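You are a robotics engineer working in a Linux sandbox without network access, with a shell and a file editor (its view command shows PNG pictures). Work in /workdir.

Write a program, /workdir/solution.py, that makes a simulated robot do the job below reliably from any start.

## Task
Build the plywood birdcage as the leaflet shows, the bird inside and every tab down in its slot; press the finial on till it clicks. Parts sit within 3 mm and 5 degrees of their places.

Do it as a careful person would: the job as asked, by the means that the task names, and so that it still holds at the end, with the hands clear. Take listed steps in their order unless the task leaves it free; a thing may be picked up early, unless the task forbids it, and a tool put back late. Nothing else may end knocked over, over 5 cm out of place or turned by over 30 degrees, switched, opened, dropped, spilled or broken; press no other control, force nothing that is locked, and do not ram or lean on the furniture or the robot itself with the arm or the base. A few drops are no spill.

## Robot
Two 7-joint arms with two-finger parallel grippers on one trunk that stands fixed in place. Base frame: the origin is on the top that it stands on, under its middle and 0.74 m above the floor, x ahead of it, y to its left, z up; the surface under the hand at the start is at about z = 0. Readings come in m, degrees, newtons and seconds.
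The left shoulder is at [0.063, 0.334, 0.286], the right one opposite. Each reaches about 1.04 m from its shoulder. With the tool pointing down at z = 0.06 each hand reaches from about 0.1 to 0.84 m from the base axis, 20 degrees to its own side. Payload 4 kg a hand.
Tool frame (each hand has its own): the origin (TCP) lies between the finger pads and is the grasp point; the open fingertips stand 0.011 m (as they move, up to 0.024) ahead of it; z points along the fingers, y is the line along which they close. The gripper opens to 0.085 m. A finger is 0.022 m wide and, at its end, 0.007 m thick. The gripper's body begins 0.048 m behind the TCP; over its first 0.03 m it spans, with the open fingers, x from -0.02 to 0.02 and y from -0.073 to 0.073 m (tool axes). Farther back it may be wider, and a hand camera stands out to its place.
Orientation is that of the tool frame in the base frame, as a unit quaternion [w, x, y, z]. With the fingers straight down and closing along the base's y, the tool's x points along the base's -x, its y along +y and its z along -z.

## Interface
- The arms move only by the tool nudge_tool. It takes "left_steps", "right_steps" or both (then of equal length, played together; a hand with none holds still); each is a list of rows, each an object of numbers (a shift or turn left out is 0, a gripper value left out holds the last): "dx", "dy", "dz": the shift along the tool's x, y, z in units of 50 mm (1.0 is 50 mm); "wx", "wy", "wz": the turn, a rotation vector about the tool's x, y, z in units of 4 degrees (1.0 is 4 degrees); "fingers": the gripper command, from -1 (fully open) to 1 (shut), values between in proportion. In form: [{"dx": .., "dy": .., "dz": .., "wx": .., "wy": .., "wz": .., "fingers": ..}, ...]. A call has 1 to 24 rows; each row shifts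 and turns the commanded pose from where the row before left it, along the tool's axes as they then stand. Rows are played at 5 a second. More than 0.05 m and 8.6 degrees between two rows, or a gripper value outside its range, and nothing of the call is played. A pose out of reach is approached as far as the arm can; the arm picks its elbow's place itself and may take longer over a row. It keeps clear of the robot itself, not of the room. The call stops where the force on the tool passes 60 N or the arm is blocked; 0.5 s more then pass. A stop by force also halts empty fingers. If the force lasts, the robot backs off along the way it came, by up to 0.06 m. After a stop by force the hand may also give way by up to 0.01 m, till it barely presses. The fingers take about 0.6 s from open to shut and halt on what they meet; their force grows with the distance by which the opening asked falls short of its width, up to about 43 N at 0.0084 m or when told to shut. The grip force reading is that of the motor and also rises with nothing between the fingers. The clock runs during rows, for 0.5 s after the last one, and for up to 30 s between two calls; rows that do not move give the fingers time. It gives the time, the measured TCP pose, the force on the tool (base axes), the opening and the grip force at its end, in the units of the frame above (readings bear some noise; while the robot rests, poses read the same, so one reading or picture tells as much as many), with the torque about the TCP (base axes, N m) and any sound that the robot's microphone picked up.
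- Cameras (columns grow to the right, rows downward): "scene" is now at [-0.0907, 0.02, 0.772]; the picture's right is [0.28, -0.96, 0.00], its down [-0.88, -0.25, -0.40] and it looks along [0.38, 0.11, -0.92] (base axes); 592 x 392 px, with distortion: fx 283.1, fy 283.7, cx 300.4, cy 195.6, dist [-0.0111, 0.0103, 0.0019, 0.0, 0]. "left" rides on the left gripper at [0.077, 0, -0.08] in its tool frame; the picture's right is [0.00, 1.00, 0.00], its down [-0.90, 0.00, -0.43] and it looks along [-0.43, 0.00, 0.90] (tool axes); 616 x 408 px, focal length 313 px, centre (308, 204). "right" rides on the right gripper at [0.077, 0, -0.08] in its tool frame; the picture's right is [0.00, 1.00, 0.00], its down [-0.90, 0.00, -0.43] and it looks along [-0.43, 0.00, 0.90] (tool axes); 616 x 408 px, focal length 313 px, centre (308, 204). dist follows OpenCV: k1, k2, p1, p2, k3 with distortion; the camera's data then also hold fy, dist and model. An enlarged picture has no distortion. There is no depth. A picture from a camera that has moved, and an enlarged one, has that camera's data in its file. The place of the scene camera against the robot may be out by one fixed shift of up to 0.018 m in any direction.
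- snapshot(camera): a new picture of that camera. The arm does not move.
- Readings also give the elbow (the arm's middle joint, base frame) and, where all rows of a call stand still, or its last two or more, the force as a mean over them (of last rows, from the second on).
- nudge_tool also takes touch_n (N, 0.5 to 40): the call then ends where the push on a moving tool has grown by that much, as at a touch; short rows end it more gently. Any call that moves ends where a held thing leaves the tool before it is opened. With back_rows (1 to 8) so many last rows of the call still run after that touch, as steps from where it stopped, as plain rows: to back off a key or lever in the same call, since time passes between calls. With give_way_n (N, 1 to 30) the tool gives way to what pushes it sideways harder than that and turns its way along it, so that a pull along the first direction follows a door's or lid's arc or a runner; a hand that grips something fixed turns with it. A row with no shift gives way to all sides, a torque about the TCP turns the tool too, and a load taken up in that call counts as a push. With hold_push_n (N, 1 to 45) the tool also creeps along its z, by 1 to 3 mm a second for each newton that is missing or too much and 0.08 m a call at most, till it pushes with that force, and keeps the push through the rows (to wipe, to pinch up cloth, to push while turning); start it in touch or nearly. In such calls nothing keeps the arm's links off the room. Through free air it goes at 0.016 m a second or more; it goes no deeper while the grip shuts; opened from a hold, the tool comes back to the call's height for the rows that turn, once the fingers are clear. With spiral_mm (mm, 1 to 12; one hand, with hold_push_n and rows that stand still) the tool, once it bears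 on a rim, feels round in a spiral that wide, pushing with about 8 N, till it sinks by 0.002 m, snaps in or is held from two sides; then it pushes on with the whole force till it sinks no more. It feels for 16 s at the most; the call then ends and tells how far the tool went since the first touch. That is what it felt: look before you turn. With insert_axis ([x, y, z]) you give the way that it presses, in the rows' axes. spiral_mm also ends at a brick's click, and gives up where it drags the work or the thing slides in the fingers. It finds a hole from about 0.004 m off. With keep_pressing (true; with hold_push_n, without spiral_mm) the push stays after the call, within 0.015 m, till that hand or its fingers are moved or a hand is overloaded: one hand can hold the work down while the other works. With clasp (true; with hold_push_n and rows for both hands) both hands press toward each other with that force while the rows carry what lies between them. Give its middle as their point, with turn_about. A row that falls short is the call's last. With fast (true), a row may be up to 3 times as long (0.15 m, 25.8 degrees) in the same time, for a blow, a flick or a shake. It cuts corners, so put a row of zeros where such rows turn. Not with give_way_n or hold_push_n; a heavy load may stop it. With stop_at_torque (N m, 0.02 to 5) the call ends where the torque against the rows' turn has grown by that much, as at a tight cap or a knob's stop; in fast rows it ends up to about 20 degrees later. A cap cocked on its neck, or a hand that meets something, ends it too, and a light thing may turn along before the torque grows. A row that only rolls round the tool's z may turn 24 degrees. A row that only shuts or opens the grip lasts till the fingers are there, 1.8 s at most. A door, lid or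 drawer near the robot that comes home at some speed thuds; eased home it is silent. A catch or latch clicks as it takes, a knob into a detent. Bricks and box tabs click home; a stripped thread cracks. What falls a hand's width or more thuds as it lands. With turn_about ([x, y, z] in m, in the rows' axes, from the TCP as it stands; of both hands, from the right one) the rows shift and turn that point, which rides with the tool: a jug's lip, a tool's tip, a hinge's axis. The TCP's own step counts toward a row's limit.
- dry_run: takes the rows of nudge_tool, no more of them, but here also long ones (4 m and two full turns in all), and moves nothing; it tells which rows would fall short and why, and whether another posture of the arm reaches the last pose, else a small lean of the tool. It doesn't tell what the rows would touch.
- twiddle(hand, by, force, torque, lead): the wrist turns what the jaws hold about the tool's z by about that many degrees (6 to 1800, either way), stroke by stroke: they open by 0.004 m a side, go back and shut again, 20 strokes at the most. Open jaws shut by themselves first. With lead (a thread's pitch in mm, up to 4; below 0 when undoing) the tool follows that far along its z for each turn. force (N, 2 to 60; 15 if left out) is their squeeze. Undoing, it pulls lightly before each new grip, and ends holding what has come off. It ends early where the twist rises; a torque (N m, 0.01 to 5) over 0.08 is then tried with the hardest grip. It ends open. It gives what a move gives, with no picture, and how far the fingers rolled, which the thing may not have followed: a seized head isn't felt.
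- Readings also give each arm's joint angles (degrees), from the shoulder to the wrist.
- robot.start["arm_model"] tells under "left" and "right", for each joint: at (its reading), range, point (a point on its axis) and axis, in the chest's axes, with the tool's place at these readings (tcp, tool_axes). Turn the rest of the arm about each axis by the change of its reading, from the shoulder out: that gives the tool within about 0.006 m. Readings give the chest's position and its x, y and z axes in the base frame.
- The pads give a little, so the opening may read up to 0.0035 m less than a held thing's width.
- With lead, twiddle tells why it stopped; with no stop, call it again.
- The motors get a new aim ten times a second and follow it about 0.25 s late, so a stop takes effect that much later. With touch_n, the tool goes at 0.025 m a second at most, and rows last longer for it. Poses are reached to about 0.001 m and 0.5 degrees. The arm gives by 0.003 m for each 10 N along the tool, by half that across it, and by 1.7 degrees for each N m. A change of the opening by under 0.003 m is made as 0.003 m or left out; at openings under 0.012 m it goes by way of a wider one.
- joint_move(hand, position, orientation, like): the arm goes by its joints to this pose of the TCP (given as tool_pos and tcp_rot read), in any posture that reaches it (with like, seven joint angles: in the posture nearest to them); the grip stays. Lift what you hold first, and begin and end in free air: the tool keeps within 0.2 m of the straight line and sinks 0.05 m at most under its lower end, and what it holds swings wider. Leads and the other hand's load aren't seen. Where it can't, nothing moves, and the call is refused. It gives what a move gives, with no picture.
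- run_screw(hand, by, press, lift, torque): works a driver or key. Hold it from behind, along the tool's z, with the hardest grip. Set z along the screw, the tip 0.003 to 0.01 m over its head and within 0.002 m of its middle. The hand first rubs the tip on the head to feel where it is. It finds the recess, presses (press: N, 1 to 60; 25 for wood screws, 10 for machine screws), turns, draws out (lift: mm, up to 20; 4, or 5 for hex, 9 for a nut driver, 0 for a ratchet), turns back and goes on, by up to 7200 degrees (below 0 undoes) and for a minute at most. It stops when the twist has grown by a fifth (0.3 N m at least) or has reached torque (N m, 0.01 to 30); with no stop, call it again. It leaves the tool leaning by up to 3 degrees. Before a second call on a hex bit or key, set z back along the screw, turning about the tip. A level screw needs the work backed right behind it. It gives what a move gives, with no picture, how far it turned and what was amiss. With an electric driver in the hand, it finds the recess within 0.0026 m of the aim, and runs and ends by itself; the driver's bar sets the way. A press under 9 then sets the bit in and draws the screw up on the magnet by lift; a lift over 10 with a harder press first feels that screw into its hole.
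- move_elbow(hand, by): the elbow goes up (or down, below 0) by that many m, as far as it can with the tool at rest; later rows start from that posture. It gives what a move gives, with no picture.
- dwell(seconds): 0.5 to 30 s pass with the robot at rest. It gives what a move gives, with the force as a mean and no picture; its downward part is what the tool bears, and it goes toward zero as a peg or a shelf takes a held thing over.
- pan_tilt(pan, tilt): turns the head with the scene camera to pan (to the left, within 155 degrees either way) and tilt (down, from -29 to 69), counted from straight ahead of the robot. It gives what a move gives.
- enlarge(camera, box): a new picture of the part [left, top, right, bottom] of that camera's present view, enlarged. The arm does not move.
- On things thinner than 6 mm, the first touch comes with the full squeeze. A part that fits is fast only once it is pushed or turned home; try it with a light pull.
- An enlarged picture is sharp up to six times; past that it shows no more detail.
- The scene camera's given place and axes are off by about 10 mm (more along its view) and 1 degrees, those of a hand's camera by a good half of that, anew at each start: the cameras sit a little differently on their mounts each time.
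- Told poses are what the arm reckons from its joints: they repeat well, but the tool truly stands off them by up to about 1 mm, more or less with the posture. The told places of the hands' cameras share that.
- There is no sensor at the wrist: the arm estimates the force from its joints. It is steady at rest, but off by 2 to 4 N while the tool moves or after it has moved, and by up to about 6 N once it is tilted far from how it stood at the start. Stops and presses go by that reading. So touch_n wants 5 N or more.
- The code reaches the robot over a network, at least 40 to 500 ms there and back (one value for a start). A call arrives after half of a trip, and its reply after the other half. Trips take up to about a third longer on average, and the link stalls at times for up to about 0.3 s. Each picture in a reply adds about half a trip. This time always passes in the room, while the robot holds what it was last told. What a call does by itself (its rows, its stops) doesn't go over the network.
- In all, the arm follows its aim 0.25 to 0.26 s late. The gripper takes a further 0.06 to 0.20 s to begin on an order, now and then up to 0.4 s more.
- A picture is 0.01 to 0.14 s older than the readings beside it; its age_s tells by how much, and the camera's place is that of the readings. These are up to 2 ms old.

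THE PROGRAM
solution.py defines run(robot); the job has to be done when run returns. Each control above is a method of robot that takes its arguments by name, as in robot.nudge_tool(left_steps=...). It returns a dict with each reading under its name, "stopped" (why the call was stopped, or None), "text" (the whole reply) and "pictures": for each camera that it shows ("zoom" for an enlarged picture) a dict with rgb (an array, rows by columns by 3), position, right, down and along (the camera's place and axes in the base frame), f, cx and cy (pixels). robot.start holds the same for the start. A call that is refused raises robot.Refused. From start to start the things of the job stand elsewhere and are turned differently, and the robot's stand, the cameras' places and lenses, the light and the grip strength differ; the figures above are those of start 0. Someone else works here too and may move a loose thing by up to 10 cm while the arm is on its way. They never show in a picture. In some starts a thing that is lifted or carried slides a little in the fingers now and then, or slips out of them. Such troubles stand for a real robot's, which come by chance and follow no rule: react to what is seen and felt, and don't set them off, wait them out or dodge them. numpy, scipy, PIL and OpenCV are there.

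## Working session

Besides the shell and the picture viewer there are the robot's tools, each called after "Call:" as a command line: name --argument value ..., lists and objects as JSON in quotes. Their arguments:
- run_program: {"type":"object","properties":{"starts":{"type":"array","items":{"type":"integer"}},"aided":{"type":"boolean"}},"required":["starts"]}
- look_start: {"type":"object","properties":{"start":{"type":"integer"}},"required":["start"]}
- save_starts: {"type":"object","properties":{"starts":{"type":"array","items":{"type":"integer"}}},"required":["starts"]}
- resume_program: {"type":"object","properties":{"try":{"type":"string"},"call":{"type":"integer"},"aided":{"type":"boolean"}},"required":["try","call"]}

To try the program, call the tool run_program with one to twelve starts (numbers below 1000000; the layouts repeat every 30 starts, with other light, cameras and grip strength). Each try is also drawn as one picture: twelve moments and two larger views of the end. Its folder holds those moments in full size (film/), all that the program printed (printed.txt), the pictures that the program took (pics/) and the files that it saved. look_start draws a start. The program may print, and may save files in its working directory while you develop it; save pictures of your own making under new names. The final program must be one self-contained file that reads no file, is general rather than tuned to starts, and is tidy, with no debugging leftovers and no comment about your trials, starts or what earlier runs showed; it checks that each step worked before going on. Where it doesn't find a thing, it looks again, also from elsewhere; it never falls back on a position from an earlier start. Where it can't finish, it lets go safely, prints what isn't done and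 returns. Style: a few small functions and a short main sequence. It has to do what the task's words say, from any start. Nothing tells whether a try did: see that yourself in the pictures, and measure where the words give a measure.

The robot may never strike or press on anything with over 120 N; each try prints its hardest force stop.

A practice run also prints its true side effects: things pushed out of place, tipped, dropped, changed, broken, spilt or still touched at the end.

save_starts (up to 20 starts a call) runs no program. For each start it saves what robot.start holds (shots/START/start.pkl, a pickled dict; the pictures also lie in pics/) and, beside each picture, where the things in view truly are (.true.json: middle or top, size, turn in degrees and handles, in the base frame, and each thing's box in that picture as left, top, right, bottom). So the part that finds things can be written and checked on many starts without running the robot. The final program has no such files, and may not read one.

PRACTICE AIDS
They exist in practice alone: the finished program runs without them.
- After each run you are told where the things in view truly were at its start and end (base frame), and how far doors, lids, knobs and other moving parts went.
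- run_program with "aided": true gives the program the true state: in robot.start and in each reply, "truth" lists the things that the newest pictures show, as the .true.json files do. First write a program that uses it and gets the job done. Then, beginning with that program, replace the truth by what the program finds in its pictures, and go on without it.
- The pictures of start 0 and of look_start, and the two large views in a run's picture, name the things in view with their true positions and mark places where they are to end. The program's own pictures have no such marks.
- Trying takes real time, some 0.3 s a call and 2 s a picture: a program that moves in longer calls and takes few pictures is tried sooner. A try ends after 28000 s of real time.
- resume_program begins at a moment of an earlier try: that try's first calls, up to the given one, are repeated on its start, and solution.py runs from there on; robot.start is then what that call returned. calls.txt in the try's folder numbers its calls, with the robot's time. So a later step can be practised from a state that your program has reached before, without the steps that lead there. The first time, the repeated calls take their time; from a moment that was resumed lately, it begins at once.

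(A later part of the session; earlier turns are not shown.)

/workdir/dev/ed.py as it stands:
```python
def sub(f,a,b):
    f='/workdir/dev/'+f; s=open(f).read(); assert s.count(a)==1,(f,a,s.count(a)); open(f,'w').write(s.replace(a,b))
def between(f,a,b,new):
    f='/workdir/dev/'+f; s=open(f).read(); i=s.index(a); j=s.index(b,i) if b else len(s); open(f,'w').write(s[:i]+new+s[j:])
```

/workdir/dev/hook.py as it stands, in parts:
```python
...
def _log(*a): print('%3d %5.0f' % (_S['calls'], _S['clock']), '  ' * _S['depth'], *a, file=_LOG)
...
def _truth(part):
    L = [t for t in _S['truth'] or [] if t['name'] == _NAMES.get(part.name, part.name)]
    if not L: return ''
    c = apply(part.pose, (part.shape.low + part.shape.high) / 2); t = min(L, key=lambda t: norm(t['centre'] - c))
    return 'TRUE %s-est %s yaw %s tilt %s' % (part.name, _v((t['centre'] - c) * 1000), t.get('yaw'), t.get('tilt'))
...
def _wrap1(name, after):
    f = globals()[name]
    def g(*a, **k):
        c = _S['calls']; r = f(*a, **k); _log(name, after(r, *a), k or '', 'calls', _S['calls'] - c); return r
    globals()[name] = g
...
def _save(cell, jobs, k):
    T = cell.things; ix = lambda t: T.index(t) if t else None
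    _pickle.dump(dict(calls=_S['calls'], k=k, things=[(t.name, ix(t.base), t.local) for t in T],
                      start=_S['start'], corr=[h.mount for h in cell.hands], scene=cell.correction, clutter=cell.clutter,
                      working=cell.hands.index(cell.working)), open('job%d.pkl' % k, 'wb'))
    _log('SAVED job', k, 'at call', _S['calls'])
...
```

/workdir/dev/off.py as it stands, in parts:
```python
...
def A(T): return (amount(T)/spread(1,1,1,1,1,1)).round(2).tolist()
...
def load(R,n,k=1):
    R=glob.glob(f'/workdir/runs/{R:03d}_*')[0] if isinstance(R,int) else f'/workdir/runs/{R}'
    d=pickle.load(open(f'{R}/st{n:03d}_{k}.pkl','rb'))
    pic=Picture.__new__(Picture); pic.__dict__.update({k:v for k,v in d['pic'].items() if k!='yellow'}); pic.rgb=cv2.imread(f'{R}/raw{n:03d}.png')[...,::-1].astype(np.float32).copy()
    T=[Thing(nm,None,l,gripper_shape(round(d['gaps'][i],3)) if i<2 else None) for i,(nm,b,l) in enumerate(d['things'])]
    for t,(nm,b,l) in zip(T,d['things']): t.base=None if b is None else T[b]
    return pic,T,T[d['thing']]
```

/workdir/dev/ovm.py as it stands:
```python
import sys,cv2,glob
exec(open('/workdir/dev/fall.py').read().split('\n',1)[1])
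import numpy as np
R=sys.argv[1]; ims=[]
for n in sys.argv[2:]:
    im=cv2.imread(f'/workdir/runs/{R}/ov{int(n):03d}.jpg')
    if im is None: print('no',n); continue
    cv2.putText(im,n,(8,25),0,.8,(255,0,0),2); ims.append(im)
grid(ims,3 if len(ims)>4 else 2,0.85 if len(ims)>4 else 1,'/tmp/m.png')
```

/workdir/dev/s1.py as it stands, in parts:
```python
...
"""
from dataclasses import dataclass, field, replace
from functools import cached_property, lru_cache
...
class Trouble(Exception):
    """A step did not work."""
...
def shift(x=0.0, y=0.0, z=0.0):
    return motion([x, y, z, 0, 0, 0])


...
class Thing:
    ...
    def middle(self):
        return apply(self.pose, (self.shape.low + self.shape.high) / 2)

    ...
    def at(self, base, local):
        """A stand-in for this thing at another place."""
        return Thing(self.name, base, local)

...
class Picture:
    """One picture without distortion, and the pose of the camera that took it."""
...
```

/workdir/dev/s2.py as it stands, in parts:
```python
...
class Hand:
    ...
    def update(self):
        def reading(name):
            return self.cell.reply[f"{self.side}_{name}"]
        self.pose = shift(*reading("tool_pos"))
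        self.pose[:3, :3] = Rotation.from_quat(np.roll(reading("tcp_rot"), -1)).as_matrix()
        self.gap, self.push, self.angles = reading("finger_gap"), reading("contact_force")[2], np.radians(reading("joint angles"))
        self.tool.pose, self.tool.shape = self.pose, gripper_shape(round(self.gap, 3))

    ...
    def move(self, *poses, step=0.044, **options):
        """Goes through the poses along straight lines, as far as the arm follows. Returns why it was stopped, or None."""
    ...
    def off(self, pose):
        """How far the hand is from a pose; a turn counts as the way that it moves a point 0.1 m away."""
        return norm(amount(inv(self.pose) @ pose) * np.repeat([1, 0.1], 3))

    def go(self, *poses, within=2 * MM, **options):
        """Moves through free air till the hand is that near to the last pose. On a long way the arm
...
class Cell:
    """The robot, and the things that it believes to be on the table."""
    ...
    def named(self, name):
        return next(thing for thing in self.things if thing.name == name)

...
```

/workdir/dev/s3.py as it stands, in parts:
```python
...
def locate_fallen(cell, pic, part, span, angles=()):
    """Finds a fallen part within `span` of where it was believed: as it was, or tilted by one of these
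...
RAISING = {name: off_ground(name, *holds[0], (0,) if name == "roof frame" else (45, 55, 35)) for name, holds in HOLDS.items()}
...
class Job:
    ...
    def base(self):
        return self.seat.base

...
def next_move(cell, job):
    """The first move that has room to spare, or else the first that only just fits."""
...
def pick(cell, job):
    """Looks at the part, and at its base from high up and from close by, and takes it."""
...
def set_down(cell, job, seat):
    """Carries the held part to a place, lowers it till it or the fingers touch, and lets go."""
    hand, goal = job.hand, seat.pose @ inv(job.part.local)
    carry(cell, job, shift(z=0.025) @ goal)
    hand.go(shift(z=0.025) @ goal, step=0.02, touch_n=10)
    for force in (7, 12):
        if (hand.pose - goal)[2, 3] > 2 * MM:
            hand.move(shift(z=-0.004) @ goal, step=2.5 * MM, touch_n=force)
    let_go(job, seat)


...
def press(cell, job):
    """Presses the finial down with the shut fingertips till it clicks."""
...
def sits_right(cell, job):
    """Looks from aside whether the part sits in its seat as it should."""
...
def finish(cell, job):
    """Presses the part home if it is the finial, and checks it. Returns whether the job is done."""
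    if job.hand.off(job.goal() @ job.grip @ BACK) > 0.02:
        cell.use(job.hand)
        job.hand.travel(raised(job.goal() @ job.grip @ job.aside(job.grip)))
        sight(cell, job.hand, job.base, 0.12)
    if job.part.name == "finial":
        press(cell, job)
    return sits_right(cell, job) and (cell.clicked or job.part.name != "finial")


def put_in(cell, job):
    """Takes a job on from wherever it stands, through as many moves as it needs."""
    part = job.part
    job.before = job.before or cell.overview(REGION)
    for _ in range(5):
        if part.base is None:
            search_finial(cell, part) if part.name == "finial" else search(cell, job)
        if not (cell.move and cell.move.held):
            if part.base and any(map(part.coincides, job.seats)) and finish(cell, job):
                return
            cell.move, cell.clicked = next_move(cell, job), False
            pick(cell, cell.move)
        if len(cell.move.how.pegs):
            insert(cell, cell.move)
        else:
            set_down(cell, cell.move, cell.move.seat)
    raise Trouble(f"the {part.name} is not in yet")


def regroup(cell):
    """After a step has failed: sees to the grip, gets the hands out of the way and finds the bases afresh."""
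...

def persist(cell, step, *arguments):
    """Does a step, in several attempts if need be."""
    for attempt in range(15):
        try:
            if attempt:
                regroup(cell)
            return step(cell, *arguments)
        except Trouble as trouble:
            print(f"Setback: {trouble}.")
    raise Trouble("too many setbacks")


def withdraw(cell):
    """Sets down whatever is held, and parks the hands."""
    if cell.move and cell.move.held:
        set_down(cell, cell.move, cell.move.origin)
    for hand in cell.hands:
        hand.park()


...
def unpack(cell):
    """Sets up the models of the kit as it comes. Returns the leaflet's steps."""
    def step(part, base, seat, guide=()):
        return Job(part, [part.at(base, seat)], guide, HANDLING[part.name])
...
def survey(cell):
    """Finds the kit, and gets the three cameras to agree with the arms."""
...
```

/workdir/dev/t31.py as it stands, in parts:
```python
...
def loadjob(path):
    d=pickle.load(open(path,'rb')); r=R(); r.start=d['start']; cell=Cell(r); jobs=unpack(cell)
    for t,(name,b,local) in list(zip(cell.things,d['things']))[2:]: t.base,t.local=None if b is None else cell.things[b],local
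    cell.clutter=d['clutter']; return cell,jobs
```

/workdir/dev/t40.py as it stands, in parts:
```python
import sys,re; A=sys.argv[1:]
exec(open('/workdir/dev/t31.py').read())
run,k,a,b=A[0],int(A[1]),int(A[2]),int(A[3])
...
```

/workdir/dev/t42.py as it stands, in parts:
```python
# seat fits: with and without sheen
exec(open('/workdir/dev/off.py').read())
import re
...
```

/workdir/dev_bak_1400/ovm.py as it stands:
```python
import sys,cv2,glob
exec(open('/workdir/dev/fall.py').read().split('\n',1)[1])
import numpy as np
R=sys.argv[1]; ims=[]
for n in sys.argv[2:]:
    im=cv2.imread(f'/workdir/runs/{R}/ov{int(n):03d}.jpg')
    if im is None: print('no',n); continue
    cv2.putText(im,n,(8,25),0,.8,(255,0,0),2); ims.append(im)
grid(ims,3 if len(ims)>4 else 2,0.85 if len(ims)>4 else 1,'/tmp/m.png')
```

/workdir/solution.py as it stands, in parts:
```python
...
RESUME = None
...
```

```bash
cd /workdir; cat dev/hook.py dev/main.py dev/mk.sh dev/mkx.sh dev/off.py dev/lg.sh; cat dev/x20.py
```

```text
# ================================================================ development hooks (not in the final program)
import sys as _sys, pickle as _pickle, time as _time, os as _os, copyreg as _copyreg
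_LOG = open('log.txt', 'w', buffering=1) if 'OFFLINE' not in globals() else _sys.stdout
_TR = open('trace.txt', 'w', buffering=1) if 'OFFLINE' not in globals() else _sys.stdout
_S = dict(calls=0, pic=0, cell=None, clock=0, truth=None, depth=0, ov={})
def _log(*a): print('%3d %5.0f' % (_S['calls'], _S['clock']), '  ' * _S['depth'], *a, file=_LOG)
def _v(v): return '[' + ' '.join('%.2f' % x for x in v) + ']'
def _a(T): return _v(amount(T) / spread(1, 1, 1, 1, 1, 1))
def _p(T): return _v(np.r_[T[:3, 3] * 1000, Rotation.from_matrix(T[:3, :3]).as_euler('xyz', degrees=True)])
def _overlay(pic, things, wanted):
    im = np.clip(pic.rgb[..., ::-1], 0, 255).astype(np.uint8).copy() if pic.n not in _S['ov'] else _S['ov'][pic.n]
    pts, along, step = visible_edges(pic, things, wanted)
    if len(pts):
        at, across = edge_pixels(pic, apply(inv(pic.pose), pts), along @ pic.pose[:3, :3])
        for u, o in zip(at, find_edges(pic.showing(wanted[0]), at, across, step, 2.5)):
            cv2.circle(im, (int(u[0]*16), int(u[1]*16)), 10, (0,255,0) if abs(o) < 1.2 else (0,0,255), -1, cv2.LINE_AA, 4)
    _S['ov'] = {pic.n: im}
    cv2.imwrite('ov%03d.jpg' % pic.n, im)
class _Over(Exception): pass
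_call = Cell.call
def _call2(self, control, **kw):
    if _S['clock'] > _S.get('limit', 1600): raise _Over
    _S['calls'] += 1; _S['cell'] = self
    r = _call(self, control, **kw)
    _S['clock'] = r.get('clock', _S['clock']); _S['truth'] = r.get('truth', _S['truth'])
    if control != 'enlarge':
        side = kw.get('hand') or ('left' if 'left_steps' in kw else 'right'); h = self.hands[side == 'right']
        print(_S['calls'], '%.1f' % _S['clock'], control[:5], side[0], len(kw.get(side + '_steps', [])), _p(h.pose), np.degrees(h.angles).round().astype(int).tolist(), 'elb', r.get(side + '_elbow'), 'F', r.get(side + '_contact_force'), 'gap', h.gap, str(r.get('stopped') or '')[:60], file=_TR)
    extra = [l for l in r['text'].split('\n') if not l.startswith(('left', 'right', 'clock', 'chest', 'head pan', 'hardest', 'stops so'))] if control != 'enlarge' else []
    if [l for l in extra if 'changed by as much' not in l]: _log('!', control, ' | '.join(l[:130] for l in extra if 'changed by as much' not in l), [r.get(h + '_contact_force') for h in ('left', 'right') if h + '_steps' in kw], [k for k in r if k.startswith('sound')])
    return r
Cell.call = _call2
_picture = Cell.picture
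def _picture2(self, *a):
    pic = _picture(self, *a); pic.n = _S['calls']; cv2.imwrite('ov%03d.jpg' % pic.n, pic.rgb[..., ::-1].astype(np.uint8)); return pic
Cell.picture = _picture2
def _dump(pic, things, thing, name):
    if getattr(pic, 'dumped', 0) < 4:
        pic.dumped = getattr(pic, 'dumped', 0) + 1; cv2.imwrite('raw%03d.png' % pic.n, pic.rgb[..., ::-1].astype(np.uint8)) if pic.dumped == 1 else 0
        _pickle.dump(dict(pic={k: v for k, v in pic.__dict__.items() if k != 'rgb'}, thing=things.index(thing), gaps=[h.gap for h in _S['cell'].hands],
                          things=[(t.name, things.index(t.base) if t.base else None, t.local) for t in things]), open('st%03d_%d.pkl' % (pic.n, pic.dumped), 'wb'))
_scan, _fit = scan, fit
def scan(pic, things, thing, span, tolerance, frame=None, wanted=None):
    _dump(pic, things, thing, 'scan'); b = thing.pose; r = _scan(pic, things, thing, span, tolerance, frame, wanted)
    _S['last'] = pic, things, wanted or [t for t in things if t.rides_on(thing)]
    if not _S.get('quiet'): _log('scan', thing.name, '%.2f' % r, _a(inv(b) @ thing.pose))
    return r
def fit(pic, things, thing, slack, reach=2 * MM, frame=None, wanted=None):
    _dump(pic, things, thing, 'fit'); b = thing.pose; r = _fit(pic, things, thing, slack, reach, frame, wanted)
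    if not _S.get('quiet'):
        _log('fit ', thing.name, '%.2f' % r, _a(inv(b) @ thing.pose), '->', _p(thing.pose)); _overlay(pic, things, wanted or [t for t in things if t.rides_on(thing)])
    return r
_best_of = best_of
def best_of(thing, guesses, judge, least=0.0):
    q = _S.get('quiet'); _S['quiet'] = 1; L = []; b = thing.pose; _S['last'] = None
    r = _best_of(thing, guesses, lambda: (L.append(judge()), L[-1])[1], least); _S['quiet'] = q
    _log('best', thing.name, _v(sorted(L)[::-1][:4]), 'moved %.1f' % (1000 * norm((b - thing.pose)[:3, 3])), _p(thing.pose))
    if _S['last']: _overlay(*_S['last'])
    return r
_NAMES = {'door': 'cage door', 'side': 'cage side', 'bird': 'yellow bird', 'finial': 'yellow finial', 'plinth': 'cage plinth'}
def _truth(part):
    L = [t for t in _S['truth'] or [] if t['name'] == _NAMES.get(part.name, part.name)]
    if not L: return ''
    c = apply(part.pose, (part.shape.low + part.shape.high) / 2); t = min(L, key=lambda t: norm(t['centre'] - c))
    return 'TRUE %s-est %s yaw %s tilt %s' % (part.name, _v((t['centre'] - c) * 1000), t.get('yaw'), t.get('tilt'))
def _wrap(name, after=None):
    if name not in globals(): return
    f = globals()[name]
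    def g(*a, **k):
        _log(name, *[x.name if isinstance(x, Thing) else x.part.name if isinstance(x, Job) else x.side if isinstance(x, Hand) else x for x in a if isinstance(x, (Thing, Job, Hand, int, float, tuple))])
        _S['depth'] += 1; c = _S['calls']
        try: r = f(*a, **k)
        except Trouble as e: _log('TROUBLE', e); raise
        finally: _S['depth'] -= 1
        if after: _log('  =', after(r, *a), 'calls', _S['calls'] - c)
        return r
    globals()[name] = g
def _wrap1(name, after):
    f = globals()[name]
    def g(*a, **k):
        c = _S['calls']; r = f(*a, **k); _log(name, after(r, *a), k or '', 'calls', _S['calls'] - c); return r
    globals()[name] = g
_J = lambda h: np.degrees(h.angles).round().astype(int).tolist()
_wrap('calibrate', lambda r, cell, hand, pl: _a(hand.mount) + _p(pl.pose) + _truth(pl))
_kind = lambda job: 'job' if job.how is HANDLING[job.part.name] else 'raise' if job.how is RAISING[job.part.name] else 'lay%d' % LAYING[job.part.name].index(job.how)
_wrap1('plan', lambda r, cell, job, *a: '%s %s %s k%s seat %s on %s' % (_kind(job), job.part.name, job.hand.side, job.tried[-1][2], _p(job.seat.pose), job.base and job.base.name) if r else _kind(job) + ' NONE')
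_wrap1('changes', lambda r, cell, job: str([p[:2].round(3).tolist() for p in r]))
_wrap('grasp', lambda r, job: 'gap %s inhand %s J %s %s' % (job.hand.gap, _a(job.part.local @ job.grip), _J(job.hand), _truth(job.part)))
_wrap1('settle', lambda r, job, height, off: str(off) + _a(inv(job.goal(height)) @ job.part.pose))
_wrap1('lower', lambda r, job, height, force: '%s %s %s %s' % (force, _a(inv(job.goal()) @ job.part.pose), job.hand.cell.reply[job.hand.side + '_contact_force'], _truth(job.part)))
for _n in ('measure_plate', 'measure_finial', 'measure_raised'): _wrap1(_n, lambda r, cell, job: 'inhand %s J %s %s' % (_a(job.part.local @ job.grip), _J(job.hand), _truth(job.part)))
_wrap1('carry', lambda r, cell, job, goal: 'at ' + _p(job.hand.pose))
_wrap1('let_go', lambda r, job, seat: _truth(job.part))
_wrap1('sits_right', lambda r, cell, job: str(r) + _truth(job.part))
for _n in ('pick', 'insert', 'spot_finial', 'regroup', 'regrip', 'set_down', 'search', 'press', 'withdraw'): _wrap(_n)

def _save(cell, jobs, k):
    T = cell.things; ix = lambda t: T.index(t) if t else None
    _pickle.dump(dict(calls=_S['calls'], k=k, things=[(t.name, ix(t.base), t.local) for t in T],
                      start=_S['start'], corr=[h.mount for h in cell.hands], scene=cell.correction, clutter=cell.clutter,
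                      working=cell.hands.index(cell.working)), open('job%d.pkl' % k, 'wb'))
    _log('SAVED job', k, 'at call', _S['calls'])
def _load(robot, path):
    d = _pickle.load(open(path, 'rb')); now = robot.start
    class R: start = d['start']
    cell = Cell(R); cell.robot = robot; _S.update(calls=d['calls'], start=d['start'], cell=cell)
    cell.reply = now if 'left_tool_pos' in now else robot.dwell(seconds=0.5)
    for h, c in zip(cell.hands, d['corr']): h.mount = c; h.update()
    jobs = unpack(cell)
    for t, (name, b, local) in list(zip(cell.things, d['things']))[2:]: t.base, t.local = None if b is None else cell.things[b], local
    cell.correction, cell.clutter, cell.working = d['scene'], d['clutter'], cell.hands[d['working']]
    return cell, jobs, d['k']


def run(robot):
    if RESUME:
        cell, jobs, first = _load(robot, RESUME)
    else:
        _S['start'] = robot.start
        cell, first = Cell(robot), 0
        jobs = unpack(cell)
        survey(cell)
    try:
            if first <= k < LAST:
                _save(cell, jobs, k)
                persist(cell, put_in, job)
        print('ALL DONE', cell.clicked)
    except Trouble as e:
        print('FAILED', job.part.name, e)
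    except _Over:
        return print('OVER TIME', job.part.name)
    _S['limit'] = 1e9
    withdraw(cell)
#!/bin/bash
# usage: mk.sh [resume pickle] [last]
cd /workdir; cat dev/s1.py dev/s2.py dev/s3.py dev/hook.py dev/main.py > solution.py
if [ -n "$1" ] && [ "$1" != "-" ]; then echo "RESUME = '/workdir/$1'" >> solution.py; else echo "RESUME = None" >> solution.py; fi
echo "LAST = ${2:-9}" >> solution.py; python3 -m py_compile solution.py
#!/bin/bash
cd /workdir; cat dev/s1.py dev/s2.py dev/s3.py dev/hook.py dev/$1.py > solution.py; echo "RESUME = '/workdir/$2'" >> solution.py; python3 -m py_compile solution.py
import sys,pickle,time,json,glob
for f in('s1','s2','s3','ov'): exec(open(f'/workdir/dev/{f}.py').read())
def A(T): return (amount(T)/spread(1,1,1,1,1,1)).round(2).tolist()
sys.path.insert(0,'/workdir/dev'); from mont import mont
def load(R,n,k=1):
    R=glob.glob(f'/workdir/runs/{R:03d}_*')[0] if isinstance(R,int) else f'/workdir/runs/{R}'
    d=pickle.load(open(f'{R}/st{n:03d}_{k}.pkl','rb'))
    pic=Picture.__new__(Picture); pic.__dict__.update({k:v for k,v in d['pic'].items() if k!='yellow'}); pic.rgb=cv2.imread(f'{R}/raw{n:03d}.png')[...,::-1].astype(np.float32).copy()
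    T=[Thing(nm,None,l,gripper_shape(round(d['gaps'][i],3)) if i<2 else None) for i,(nm,b,l) in enumerate(d['things'])]
    for t,(nm,b,l) in zip(T,d['things']): t.base=None if b is None else T[b]
    return pic,T,T[d['thing']]
#!/bin/bash
# lg.sh RUNDIR FROM TO [pattern to drop]
awk -v a=$2 -v b=$3 '$1>=a && $1<=b' $1/log.txt | grep -vE "${4:-scan (plinth|stand|board)|settle (left|right)|check_grip|SAVED|changed \[}" | sed -e 's/  */ /g; s/\([[ ]\)-\?0\.00\b/\10/g' | cut -c1-210


def run(robot):
    _S['start'] = robot.start
    cell = Cell(robot); jobs = unpack(cell); survey(cell)
    rng = np.random.default_rng(int(abs(cell.named('plinth').pose[0, 3]) * 1e6))
    T = cell.things
    for k, job in [(k, jobs[k]) for k in (7, 6, 5, 0)]:
        try:
            before = cell.overview(REGION)
            if not plan(cell, job): continue
            pick(cell, job); hand = job.hand
            rows = []
            hand.play = lambda r, **o: rows.extend(r) or 'x'
            try: hand.travel(raised(job.over(0) @ job.aside(job.grip)))
            except Trouble: pass
            del hand.play
            i = int(rng.integers(0, len(rows))) if rng.random() < .6 else int(rng.integers(0, 4))
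            rows[i]['fingers'] = 1 - 2 * (job.how.width + 11) / 85
            hand.play(rows[:i + 3]); at = hand.pose
            robot.dwell(seconds=1); _S['calls'] += 1
            job.part.put(None, shift(x=-1))
            after = cell.overview(REGION)
            name = _NAMES.get(job.part.name, job.part.name)
            L = [t for t in _S['truth'] if t['name'] == name]
            known = [apply(t.pose, (t.shape.low + t.shape.high) / 2) for t in T if t.name == job.part.name] + _S.setdefault('old', [])
            L = [t for t in L if min(norm(t['centre'] - c) for c in known) > 0.008] or L
            print(k, name, 'row', i, 'of', len(rows), 'at', at[:3, 3].round(3), [{a: t.get(a) for a in ('centre', 'yaw', 'tilt')} for t in L])
            pics = []
            if L:
                c = np.array(L[0]['centre']); _S['old'].append(c)
                hand = cell.hands[int(c[1] < 0.03)]
                poses = [shift(*c[:2], 0.22) @ turn(z=yaw) @ DOWN @ shift(-0.015) for yaw in range(0, 360, 10)]
                angles, margin = hand.arm.solve(poses)
                for wrist in (-60, 60):
                    hand.travel(poses[(np.abs(angles[:, 6] - wrist * DEG) + 10 * (margin < 3 * DEG)).argmin()], lift=wrist < 0)
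                    pics.append(hand.look(c + np.array(list(product((-.085, .085), (-.085, .085), (0,))))))
            _pickle.dump(dict(before=before.__dict__, after=after.__dict__, pics=[p.__dict__ for p in pics], truth=L, at=at, thing=T.index(job.part), gaps=[h.gap for h in cell.hands],
                              home=job.home.pose, clutter=cell.clutter, things=[(t.name, T.index(t.base) if t.base else None, t.local) for t in T]), open('fall%d.pkl' % k, 'wb'))
        except Trouble as e:
            print(k, 'trouble', e)
            job.hand.fingers(job.opening); job.hand.go(raised(job.hand.pose)); job.part.put(None, shift(x=-1))
```

```bash
cd /workdir; cat runs/040_*/log.txt | grep -iE "heard|sound|click|snap|thud" | sed -e 's/^ *[0-9]* *[0-9]* *//' | cut -c1-110 | sed -e 's/\[\[.*//' | sort | uniq -c | sort -rn | head -20; cat dev/ed.py; cat dev/t41.py
```

```text
      6 ! nudge_tool heard: snap 
      1 ! nudge_tool heard: thud, thud | stopped in row 10 (left hand): the held thing left the tool; the commanded po
      1 ! nudge_tool heard: thud | stopped in row 8 (left hand): the held thing left the tool; the commanded pose is n
      1 ! nudge_tool heard: thud | stopped in row 11 (left hand): the held thing left the tool; the commanded pose is 
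      1 ! nudge_tool heard: thud | stopped in row 10 (left hand): the held thing left the tool; the commanded pose is 
def sub(f,a,b):
    f='/workdir/dev/'+f; s=open(f).read(); assert s.count(a)==1,(f,a,s.count(a)); open(f,'w').write(s.replace(a,b))
def between(f,a,b,new):
    f='/workdir/dev/'+f; s=open(f).read(); i=s.index(a); j=s.index(b,i) if b else len(s); open(f,'w').write(s[:i]+new+s[j:])
# planner on true layouts: ratings of the 8 jobs, and the finial before / after building
import sys,os; A=sys.argv[1:]; __name__='t'
exec(open('/workdir/dev/t5.py').read())
def step(cell,job):
    for spare in (1,0):
        for m,least in moves(cell,job):
            if plan(cell,m,spare*least):
                r=min(merit(cell,m,m.hand,[m.part.pose@m.grip])[0],merit(cell,m,m.hand,[m.goal()@m.grip],m.aside(m.grip))[0])
                return m,r
    return None,0
def fin(cell,job,t):
    p=np.array(t['centre']); f=[]
    for yaw in range(0,360,90):
        job.part.pose=shift(*p[:2],ground(cell,p))@turn(z=yaw)@shift(-.003)@LYING; job.tried.clear()
        m,r=step(cell,job)
        f.append('X ' if m is None else ('R' if m.how is RAISING['finial'] else 'abc'[LAYING['finial'].index(m.how)])+'%d'%min(9,r*10))
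    return ' '.join(f)
for s in map(int,A):
    cell,jobs,T=setup(s); o=[]; t0=time.time()
    pre=replace(jobs[8],places=[jobs[8].part.at(cell.named('plinth'),shift(z=0.162))])
    a=fin(cell,pre,T['finial']) if os.environ.get('FIN','1')=='1' else ''
    for job in jobs[:8]:
        m,r=step(cell,job)
        if m: cell.working=m.hand; o.append('%s%d:%.1f'%(m.hand.side[0],job.tried[0][2],r))
        else: o.append('NONE'); job.seat=job.seats[0]
        job.part.put(job.base,job.goal())
    print(s,*o,'|',a,'|',fin(cell,jobs[8],T['finial']) if a else '',round(time.time()-t0),flush=True)
```

```bash
cd /workdir; python3 - <<'EOF'
exec(open('/workdir/dev/ed.py').read())
sub('s3.py','''    hand.go(shift(z=0.025) @ goal, step=0.02, touch_n=10)
    for force in (7, 12):
        if (hand.pose''','''    hand.move(shift(z=0.025) @ goal, step=0.02, touch_n=10)
    for force in (7, 12):
        if (hand.pose''')
sub('s3.py','''    if job.part.name == "finial":
        press(cell, job)
    return sits_right(cell, job) and (cell.clicked or job.part.name != "finial")


def put_in(cell, job):
    """Takes a job on from wherever it stands, through as many moves as it needs."""
''','''    return press(cell, job) if job.part.name == "finial" else sits_right(cell, job)


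def put_in(cell, job, last_move=True):
    """Takes a job on from wherever it stands, through as many moves as it needs; the last one may be left out."""
''')
sub('s3.py','''            pick(cell, cell.move)
''','''            if cell.move is job and not last_move:
                return
            pick(cell, cell.move)
''')
EOF
grep -n "def press" -A 14 dev/s3.py; cat dev/t5.py | head -50
```

```text
746:def press(cell, job):
747-    """Presses the finial down with the shut fingertips till it clicks."""
748-    hand, above = job.hand, job.goal(42) @ job.grip
749-    for force in (15, 22, 30):
750-        if not cell.clicked:
751-            hand.go(above, step=0.02, touch_n=10)
752-            hand.fingers(0)
753-            hand.move(shift(z=-(19 + 0.35 * force) * MM) @ above, step=2.5 * MM, touch_n=force)
754-            hand.go(above, step=0.02)
755-    hand.fingers(job.opening)
756-
757-
758-def sits_right(cell, job):
759-    """Looks from aside whether the part sits in its seat as it should."""
760-    hand, part, start = job.hand, job.part, job.goal(70) @ job.grip
# planner on the true layouts
import sys,pickle,time,json,glob; sys.path.insert(0,'dev')
for f in('s1','s2','s3','ov'): exec(open(f'dev/{f}.py').read())
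class R: pass
def setup(s):
    r=R(); r.start=pickle.load(open(f'shots/{s}/start.pkl','rb')); cell=Cell(r)
    L=json.load(open(f'shots/{s}/pics/000_scene.true.json'))['things']
    T={t['name'].split()[-1]:t for t in L}
    T['leaflet']=[t for t in L if t['name']=='birdcage leaflet'][0]
    jobs=unpack(cell)
    for n in BASES: t=T[n]; y=t['yaw']; cell.named(n).pose=shift(*t['centre'][:2])@turn(z=(y+45)%90-135 if n=='plinth' else y)
    ax=np.arange(0,1.3,.003),np.arange(-.9,.9,.003); x,y=np.meshgrid(*ax,indexing="ij"); L=shift(*T['leaflet']['centre'][:2])@turn(z=T['leaflet']['yaw']+90)
    eye=cell.lens.pose[:3,3]; P=apply(L,np.array([(-.096,-.21,0),(-.096,.21,0),(.034,.21,.265),(.034,-.21,.265)])); P=eye[:2]+(P[:,:2]-eye[:2])*eye[2]/(eye[2]-P[:,2:])
    m=np.zeros(x.shape,np.uint8); cv2.fillPoly(m,[np.round((P-(0,-.9))/.003).astype(np.int32)[:,::-1].copy()],1)
    cell.clutter=RegularGridInterpolator(ax,(distance_transform_edt(m)-distance_transform_edt(1-m))*.003,bounds_error=False,fill_value=-1)
    return cell,jobs,T
def tag(cell,job):
    try: m=next_move(cell,job)
    except Trouble: return 'X'
    return (m.hand.side[0] if m.how is RAISING[job.part.name] else 'D' if m is job else '+')
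if __name__=='__main__':
  for s in range(int(sys.argv[1]),int(sys.argv[2])):
    cell,jobs,T=setup(s); o=[]; t0=time.time()
    for job in jobs[:8]:
        if plan(cell,job):
            h,g=job.hand,job.grip; cell.working=h
            o.append('%s%d(%.1f,%.1f)'%(h.side[0],job.tried[0][2],merit(cell,job,h,[job.part.pose@g])[0],merit(cell,job,h,[job.goal()@g],job.aside(g))[0]))
        else: o.append('NONE'); job.seat=job.seats[0]
        job.part.put(job.base,job.goal())
    job=jobs[8]; p=np.array(T['finial']['centre']); f=''
    for yaw in range(0,360,45):
        job.part.pose=shift(*p[:2],ground(cell,p))@turn(z=yaw)@LYING; job.tried.clear(); f+=tag(cell,job)
    print(s,*o,f,round(time.time()-t0,1),flush=True)
```

```bash
cd /workdir; python3 - <<'EOF'
exec(open('/workdir/dev/ed.py').read())
sub('s3.py','''    return press(cell, job) if job.part.name == "finial" else sits_right(cell, job)
''','''    if job.part.name != "finial":
        return sits_right(cell, job)
    press(cell, job)
    if not cell.clicked and sits_right(cell, job):
        raise Trouble("the finial did not click")
    return cell.clicked
''')
between('s3.py','def persist(cell','def withdraw','''def persist(cell, step, *arguments, attempts=15):
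    """Does a step, in several attempts if need be."""
    for attempt in range(attempts):
        try:
            if attempt:
                regroup(cell)
            return step(cell, *arguments)
        except Trouble as trouble:
            print(f"Setback: {trouble}.")
    raise Trouble("too many setbacks")


''')
between('s3.py','def run(robot)',None,'''def ready_finial(cell, job):
    """Stands the finial up while there is no cage to knock against. If that fails, it is left for its own step."""
    top = job.part.at(cell.named("plinth"), shift(z=0.162))
    with suppress(Trouble):
        persist(cell, put_in, replace(job, places=[top], tried=[]), False, attempts=6)


def run(robot):
    cell = Cell(robot)
    jobs = unpack(cell)
    try:
        survey(cell)
        ready_finial(cell, jobs[-1])
        while jobs:
            persist(cell, put_in, jobs[0])
            print(f"The {jobs.pop(0).part.name} is in.")
    except Trouble as trouble:
        print(f"Stopped: {trouble}. Not done: {', '.join(job.part.name for job in jobs)}.")
    with suppress(Trouble):
        persist(cell, withdraw, attempts=3)
''')
sub('s1.py','from dataclasses import','from contextlib import suppress\nfrom dataclasses import')
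sub('main.py','''        survey(cell)
    try:
''','''        survey(cell)
    try:
        if not RESUME:
            _save(cell, jobs, -1)
        if not RESUME or first < 0:
            ready_finial(cell, jobs[-1])
''')
sub('main.py','''        return print('OVER TIME', job.part.name)''','''        return print('OVER TIME')''')
sub('hook.py','''_wrap1('changes', lambda r, cell, job: str([p[:2].round(3).tolist() for p in r]))''','''_changes = changes
def changes(cell, job):
    r = list(islice(_changes(cell, job), 6)); _log('changes', [p[:2].round(3).tolist() for p in r], _truth(job.part)); return iter(r)''')
sub('hook.py',"'search', 'press'","'search', 'search_finial', 'ready_finial', 'press'")
EOF
grep -n "origin" dev/s3.py
```

```text
153:    """The finial over the origin, with its axis tilted and the middle of its weight that many millimetres up."""
209:    """Poses in which the part rests over the origin: at these tilts from lying flat, and turned every way."""
386:        self.hand = self.grip = self.seat = self.origin = None
590:    pic, job.origin = sight(cell, hand, part, 6 * MM, others), part.at(part.base, part.local)
742:    set_down(cell, job, job.origin)
815:            below = [seat for seat in (move.seat, move.origin) if norm((seat.pose - move.part.pose)[:2, 3]) < 0.01]
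843:        set_down(cell, cell.move, cell.move.origin)
```

```bash
cd /workdir; cat dev/t31.py | head -30; (FIN=0 python3 dev/t41.py $(seq 0 14) > /tmp/p1.txt 2>&1 &) ; FIN=0 python3 dev/t41.py $(seq 15 29) > /tmp/p2.txt 2>&1; sleep 3; cat /tmp/p1.txt /tmp/p2.txt
```

```text
import sys; sys.argv=['x']; __name__='t'
exec(open('/workdir/dev/t5.py').read())
def loadjob(path):
    d=pickle.load(open(path,'rb')); r=R(); r.start=d['start']; cell=Cell(r); jobs=unpack(cell)
    for t,(name,b,local) in list(zip(cell.things,d['things']))[2:]: t.base,t.local=None if b is None else cell.things[b],local
    cell.clutter=d['clutter']; return cell,jobs
0 r4:0.8 r3:1.0 r2:0.8 l8:0.9 l6:0.9 l0:0.6 l0:0.9 l0:0.9 |  |  9
1 l0:0.7 r0:0.9 r0:0.7 r2:0.9 r2:1.0 l0:0.8 l4:0.9 r0:0.4 |  |  10
2 r4:0.8 r2:0.9 r2:1.0 r2:0.9 l7:0.9 l0:0.6 l3:1.0 l0:0.8 |  |  11
3 l3:0.8 r9:0.1 r2:0.7 r0:0.8 r0:0.7 l2:0.7 l1:0.9 l0:0.9 |  |  8
4 l3:0.9 l7:1.0 l6:1.0 l8:1.0 l3:0.9 l0:0.8 l0:1.0 l2:0.9 |  |  11
5 l3:0.9 r1:0.8 r0:0.8 r3:1.0 r2:0.9 l1:0.7 l3:1.0 l0:0.9 |  |  10
6 r4:0.8 l21:0.4 r2:0.8 r2:0.9 r3:1.0 l0:0.6 l0:0.7 r0:0.7 |  |  8
7 r4:0.8 r0:0.8 r2:1.0 r2:0.9 l6:1.0 l0:0.6 l0:0.9 l2:0.8 |  |  10
8 l3:0.8 l21:0.7 r0:0.8 r0:1.0 r0:0.8 l2:0.6 l3:1.0 l1:0.9 |  |  9
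9 l3:0.9 r2:0.8 r0:0.6 r0:0.7 r0:0.8 l1:0.7 l1:0.9 l0:0.9 |  |  10
10 l3:0.8 r0:0.6 r2:0.7 r0:0.8 r0:0.7 l1:0.6 l1:0.9 l0:0.8 |  |  11
11 l2:0.8 l9:1.0 l7:1.0 r0:0.9 r0:0.8 l0:0.7 l0:1.0 l2:1.0 |  |  12
12 r4:0.8 r2:0.9 r0:0.6 r2:0.9 r2:0.9 l0:0.6 l0:0.7 r0:0.6 |  |  11
13 r0:0.7 l28:0.3 r10:0.7 r10:0.8 l6:0.7 l0:0.4 l2:1.0 l0:0.8 |  |  10
14 l2:0.7 r0:0.8 r0:0.7 r0:0.9 r3:1.0 l0:0.7 l0:1.0 l2:1.0 |  |  11
15 l0:0.7 r0:1.0 r0:0.9 r2:1.0 l6:1.0 l0:0.7 l0:1.0 l3:1.0 |  |  11
16 l3:0.8 l7:1.0 r2:1.0 l2:1.0 l2:1.0 l2:0.8 l1:1.0 l2:1.0 |  |  11
17 l0:0.6 l7:1.0 l6:1.0 l6:1.0 l2:1.0 l0:0.7 l0:0.7 r0:0.7 |  |  12
18 l3:1.0 l9:0.9 l9:1.0 r0:0.9 r2:1.0 l0:0.7 l0:0.9 l2:0.9 |  |  11
19 r4:0.8 r2:0.9 r2:1.0 r6:1.0 l7:1.0 l0:0.6 l3:0.9 l0:0.8 |  |  10
20 l1:0.9 r2:0.9 r0:0.7 r0:0.9 r0:0.9 l0:1.0 l0:0.9 l2:0.7 |  |  10
21 l2:0.8 r1:0.2 r0:0.6 r0:0.8 r0:0.8 l0:0.7 l0:1.0 l2:0.9 |  |  9
22 l3:0.8 l7:1.0 l6:1.0 r2:0.9 l3:0.9 l1:0.6 l1:0.9 l0:0.7 |  |  12
23 r4:0.7 r2:0.9 r2:1.0 r2:0.9 l7:0.9 l1:0.4 l3:1.0 l0:0.7 |  |  12
24 l0:0.7 r4:0.9 r0:0.8 r0:0.9 r0:0.9 l1:0.8 l0:0.8 l2:0.7 |  |  12
25 l2:0.8 r0:0.7 r0:0.6 r0:0.8 r0:0.7 l0:0.6 l0:0.9 l0:0.9 |  |  11
26 r4:0.7 r0:0.8 l9:1.0 l7:1.0 l6:1.0 l0:0.5 l2:1.0 l0:0.8 |  |  12
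27 l3:0.8 r0:0.6 r0:0.6 r0:0.7 r0:0.7 l0:0.8 l0:1.0 l2:0.8 |  |  10
28 r4:0.8 l7:1.0 r3:1.0 r6:1.0 l7:1.0 l0:0.6 l0:0.8 l2:0.8 |  |  11
29 l0:0.6 r0:0.7 r0:0.7 r0:0.9 r0:0.9 l0:0.7 l0:0.7 r0:0.5 |  |  10
```

```bash
cd /workdir; bash dev/lg.sh runs/040_start5 150 215 | grep -vE "^[0-9]+ [0-9]+ (scan|fit) " | head -50; ls runs/040_start5 | grep -E "^(raw|st)(06[0-3]|18[0-9]|19[0-9])" | tr '\n' ' '; ls runs/040_start5/pics | head -5; ls runs/040_start5/pics | wc -l
```

```text
153 428 best bird [0.77] moved 3.5 [306.67 200.04 8.83 -94.20 0.84 -97.10]
154 430 grasp bird
157 435 TROUBLE the bird was missed
157 435 TROUBLE the bird was missed
157 435 regroup
163 449 best board [0.61 0.61] moved 0.7 [248.89 -132.73 -0.62 -0.01 0.01 -77.00]
163 449 best stand [0.65 0.65] moved 2.5 [263.18 242.24 -0.98 -0.01 0 -75.92]
163 449 best plinth [0.64 0.64] moved 1.3 [305.56 66.86 -0.28 -0.01 0 -47.90]
163 449 search bird
164 449 changes [[0.315, 0.181], [0.39, 0.289]] calls 1
166 458 best bird [0.97 0.96 0.95 0.95] moved 19.1 [298.65 197.34 11.34 -89.83 1.83 -93.86]
166 458 plan job NONE calls 0
166 458 plan raise NONE calls 0
166 458 plan lay0 NONE calls 0
166 458 plan lay1 bird left k11 seat [392.66 -251.75 6.00 -90.00 0 60.00] on None calls 0
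166 458 pick bird
171 495 best bird [0.78] moved 2.9 [297.17 196.58 8.93 -94.10 0.90 -93.56]
172 497 grasp bird
176 503 = gap 0.0196 inhand [0.27 0 0.36 0 -0.32 0] J [39, 36, -1, 116, 21, 46, 37] TRUE bird-est [3.02 2.17 -1.56] yaw -104.0 tilt 94 calls 4
176 503 set_down bird bird
177 506 ! nudge_tool heard: thud, thud | stopped in row 10 (left hand): the held thing left the tool; the commanded pose is now the measured one [[-0.2, 1.1, 1.1]] []
177 506 TROUBLE a part slipped out of the left hand
177 506 regroup
184 520 best board [0.58 0.58] moved 0.8 [249.46 -132.91 -0.75 -0.01 0.01 -76.84]
184 520 best stand [0.69 0.69] moved 5.6 [263.03 245.59 -0.82 -0.02 0 -75.16]
184 520 best plinth [0.59 0.59] moved 1.5 [305.82 66.48 -0.28 -0.01 0 -48.22]
184 520 search bird
185 520 changes [[0.293, 0.262], [0.205, 0.206], [0.165, 0.17]] calls 1
187 528 best bird [0.32 0.30 0 0] moved 0.0 [268.61 256.47 0.04 -90.03 -1.19 -79.06]
187 528 best bird [0.59 0.57 0.53 0.51] moved 42.6 [286.68 284.36 26.70 67.70 -74.70 37.35]
187 528 plan job NONE calls 0
187 528 plan raise NONE calls 0
187 528 plan lay0 NONE calls 0
187 528 plan lay1 NONE calls 0
187 528 plan job NONE calls 0
187 528 plan raise NONE calls 0
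187 528 plan lay0 NONE calls 0
187 528 plan lay1 NONE calls 0
187 528 regroup
191 564 best board [0.57 0.57] moved 0.8 [248.60 -132.82 -0.53 -0.01 0.01 -77.02]
191 564 best stand [0.69 0.69] moved 5.6 [263.18 245.61 -0.82 -0.01 0 -75.15]
191 564 best plinth [0.64 0.64] moved 1.4 [305.64 66.75 -0.28 -0.01 0 -47.82]
191 564 search bird
192 564 changes [[0.294, 0.262], [0.205, 0.206], [0.165, 0.17]] calls 1
194 571 best bird [0 0 0 0] moved 0.0 [287.08 286.32 -1.44 67.70 -74.70 37.35]
194 571 best bird [0.55 0.53 0.53 0.52] moved 22.2 [284.98 284.93 20.61 69.25 -74.90 35.66]
194 571 plan job NONE calls 0
194 571 plan raise NONE calls 0
194 571 plan lay0 NONE calls 0
194 571 plan lay1 NONE calls 0
raw060.png raw184.png raw187.png raw191.png raw194.png raw198.png st060_1.pkl st060_2.pkl st060_3.pkl st060_4.pkl st184_1.pkl st184_2.pkl st184_3.pkl st184_4.pkl st187_1.pkl st187_2.pkl st187_3.pkl st187_4.pkl st191_1.pkl st191_2.pkl st191_3.pkl st191_4.pkl st194_1.pkl st194_2.pkl st194_3.pkl st194_4.pkl st198_1.pkl st198_2.pkl st198_3.pkl st198_4.pkl 000_left.json
000_left.png
000_right.json
000_right.png
000_scene.json
160
```

```bash
cd /workdir; cat > dev/t43.py <<'EOF'
# offline: changes / locate_fallen / locate_in_berth
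exec(open('/workdir/dev/t31.py').read())
exec(open('/workdir/dev/off.py').read().split("def A(T)")[1].join(["def A(T)",""]))
RUN='040_start5'
cell,jobs=loadjob(f'runs/{RUN}/job0.pkl')
pic,T,th=load(RUN,184,1)
for t,u in zip(cell.things[2:],T[2:]): t.base=None if u.base is None else cell.things[T.index(u.base)]; t.local=u.local
def ov(n):
    p=Picture.__new__(Picture); p.__dict__.update(pic.__dict__); p.__dict__.pop('yellow',None); p.rgb=cv2.imread(f'runs/{RUN}/ov{n:03d}.jpg')[...,::-1].astype(np.float32).copy(); return p
job=jobs[0]; job.before=ov(61); cell.overview=lambda r: ov(185)
t0=time.time(); print([p.round(3) for p in islice(changes(cell,job),5)],job.part.middle,time.time()-t0)
pic,T,th=load(RUN,187,1); cell.working.tool.pose=T[0].pose
for c in [np.array((.293,.262,.015)),np.array((.27,.256,.015))]:
  for angles in ((0,18),(38,55,70,85)):
    job.part.pose=shift(*c-job.part.middle)@job.part.pose; t0=time.time()
    print(c,angles,locate_fallen(cell,pic,job.part,0.03,angles),job.part.middle.round(3),round(time.time()-t0,1))
EOF
python3 dev/t43.py; tail -5 runs/040_start5/printed.txt; python3 dev/ovm.py 040_start5 61 185 187 2>&1 | tail -1
```

```text
[array([0.25 , 0.16 , 0.015])] [0.32392351 0.1497203  0.23590682] 0.028341054916381836
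[0.293 0.262 0.015] (0, 18) 0.0 [0.293 0.262 0.015] 5.5
[0.293 0.262 0.015] (38, 55, 70, 85) 0.5847457627118644 [0.301 0.254 0.049] 36.5
[0.27  0.256 0.015] (0, 18) 0.0 [0.27  0.256 0.015] 8.1
[0.27  0.256 0.015] (38, 55, 70, 85) 0.8023255813953488 [0.251 0.238 0.058] 51.8
Setback: no hand can take the bird.
Setback: no hand can take the bird.
Setback: no hand can take the bird.
Setback: no hand can take the bird.
FAILED bird too many setbacks
```

View /tmp/m.png

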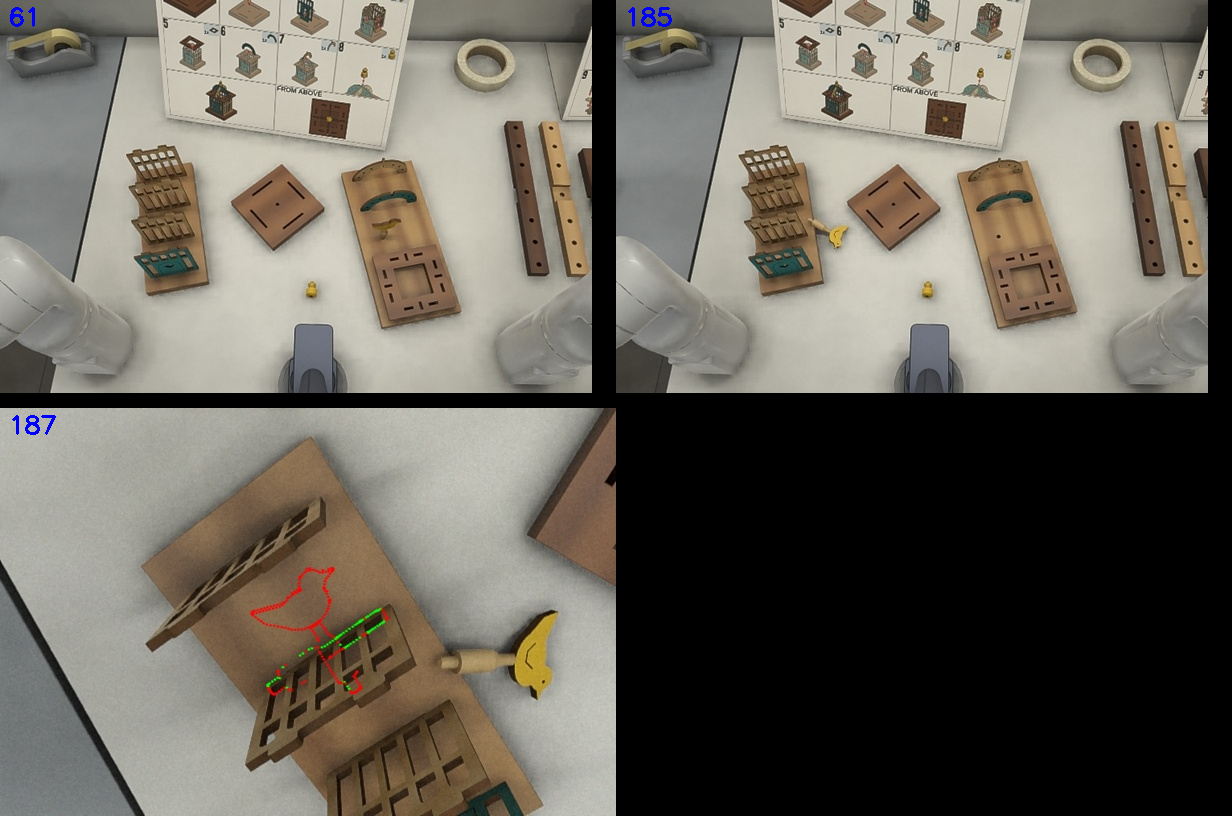

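```bash
cd /workdir; sed -i 's/^for c in .*/for c in [np.array((.25,.16,.015))]:/; s/for angles in ((0,18),(38,55,70,85)):/for angles in ((0,18),):/' dev/t43.py; cat >> dev/t43.py <<'EOF'
print(A(job.part.pose)); 
for t in cell.things[2:]: print(t.name, t.base and t.base.name, t.middle.round(3))
m=next_move(cell,job); print(m.how is job.how, m.how is RAISING['bird'], m.hand.side, m.tried[-1][2], A(m.seat.pose))
EOF
python3 dev/t43.py; dev/mk.sh - 9
```

```text
[array([0.25 , 0.16 , 0.015])] [0.32392351 0.1497203  0.23590682] 0.041266679763793945
[0.25  0.16  0.015] (0, 18) 0.8669950738916257 [0.257 0.179 0.018] 24.1
[266.04, 201.49, 26.74, -25.27, -133.98, 91.02]
board None [ 0.249 -0.133  0.007]
stand None [0.262 0.24  0.009]
plinth None [0.304 0.066 0.009]
door stand [0.175 0.218 0.06 ]
side stand [0.233 0.233 0.06 ]
side stand [0.291 0.248 0.06 ]
side stand [0.349 0.262 0.06 ]
bird None [0.257 0.179 0.018]
roof frame board [ 0.169 -0.151  0.025]
slotted arch board [ 0.31  -0.119  0.035]
spiked arch board [ 0.369 -0.105  0.04 ]
finial None [0.161 0.005 0.008]
False False left 7 [395.5, -248.85, 6.0, -69.28, -69.28, 69.28]
```

```bash
cd /workdir; cp solution.py /tmp/dev_build.py; cat > solution.py <<'EOF'
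import time
def run(robot):
    print(time.time())
    robot.dwell(seconds=10)
    print(time.time())
EOF
```

```text
(no output)
```

Call:
run_program --starts '[0]' --aided true

```text
start 0: the program ran to its end; ended at 11 s after 1 calls; force stops 0; side effects: none; picture: runs/041_start0/film.png
truly, at the start (base frame, m): cage plinth middle [0.333, 0.126, 0.009], turned -162.0 degrees; cage door middle [0.18, 0.29, 0.06], turned -63.0 degrees; cage side middle [0.234, 0.316, 0.06], turned -63.0 degrees; cage side middle [0.287, 0.343, 0.06], turned -63.0 degrees; cage side middle [0.341, 0.37, 0.06], turned -63.0 degrees; yellow bird middle [0.377, -0.066, 0.04], turned -74.0 degrees; roof frame middle [0.298, -0.116, 0.025], turned -74.0 degrees; slotted arch middle [0.437, -0.076, 0.035], turned -74.0 degrees; spiked arch middle [0.495, -0.059, 0.04], turned -74.0 degrees; yellow finial middle [0.223, 0.053, 0.008], turned 25.0 degrees; parts board middle [0.377, -0.093, 0.011], turned -74.0 degrees; slotted stand middle [0.261, 0.33, 0.009], turned -63.0 degrees; birdcage leaflet middle [0.647, 0.117, 0.133], turned -90.0 degrees; dark arm middle [0.388, -0.268, 0.008], turned 0.0 degrees; button tin middle [0.383, 0.7, 0.008], turned -110.0 degrees; tape dispenser middle [0.678, 0.63, 0.036], turned -76.0 degrees
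truly, at the end (base frame, m): cage plinth middle [0.333, 0.126, 0.009], turned -162.0 degrees; cage door middle [0.18, 0.29, 0.06], turned -63.0 degrees; cage side middle [0.234, 0.316, 0.06], turned -63.0 degrees; cage side middle [0.287, 0.343, 0.06], turned -63.0 degrees; cage side middle [0.341, 0.37, 0.06], turned -63.0 degrees; yellow bird middle [0.377, -0.066, 0.04], turned -74.0 degrees; roof frame middle [0.298, -0.116, 0.025], turned -74.0 degrees; slotted arch middle [0.437, -0.076, 0.035], turned -74.0 degrees; spiked arch middle [0.495, -0.059, 0.04], turned -74.0 degrees; yellow finial middle [0.223, 0.053, 0.008], turned 25.0 degrees; parts board middle [0.377, -0.093, 0.011], turned -74.0 degrees; slotted stand middle [0.261, 0.33, 0.009], turned -63.0 degrees; birdcage leaflet middle [0.647, 0.117, 0.133], turned -90.0 degrees; dark arm middle [0.388, -0.268, 0.008], turned 0.0 degrees; button tin middle [0.383, 0.7, 0.008], turned -110.0 degrees; tape dispenser middle [0.678, 0.63, 0.036], turned -76.0 degrees
1798208393.1403544
1798208411.8049157
```

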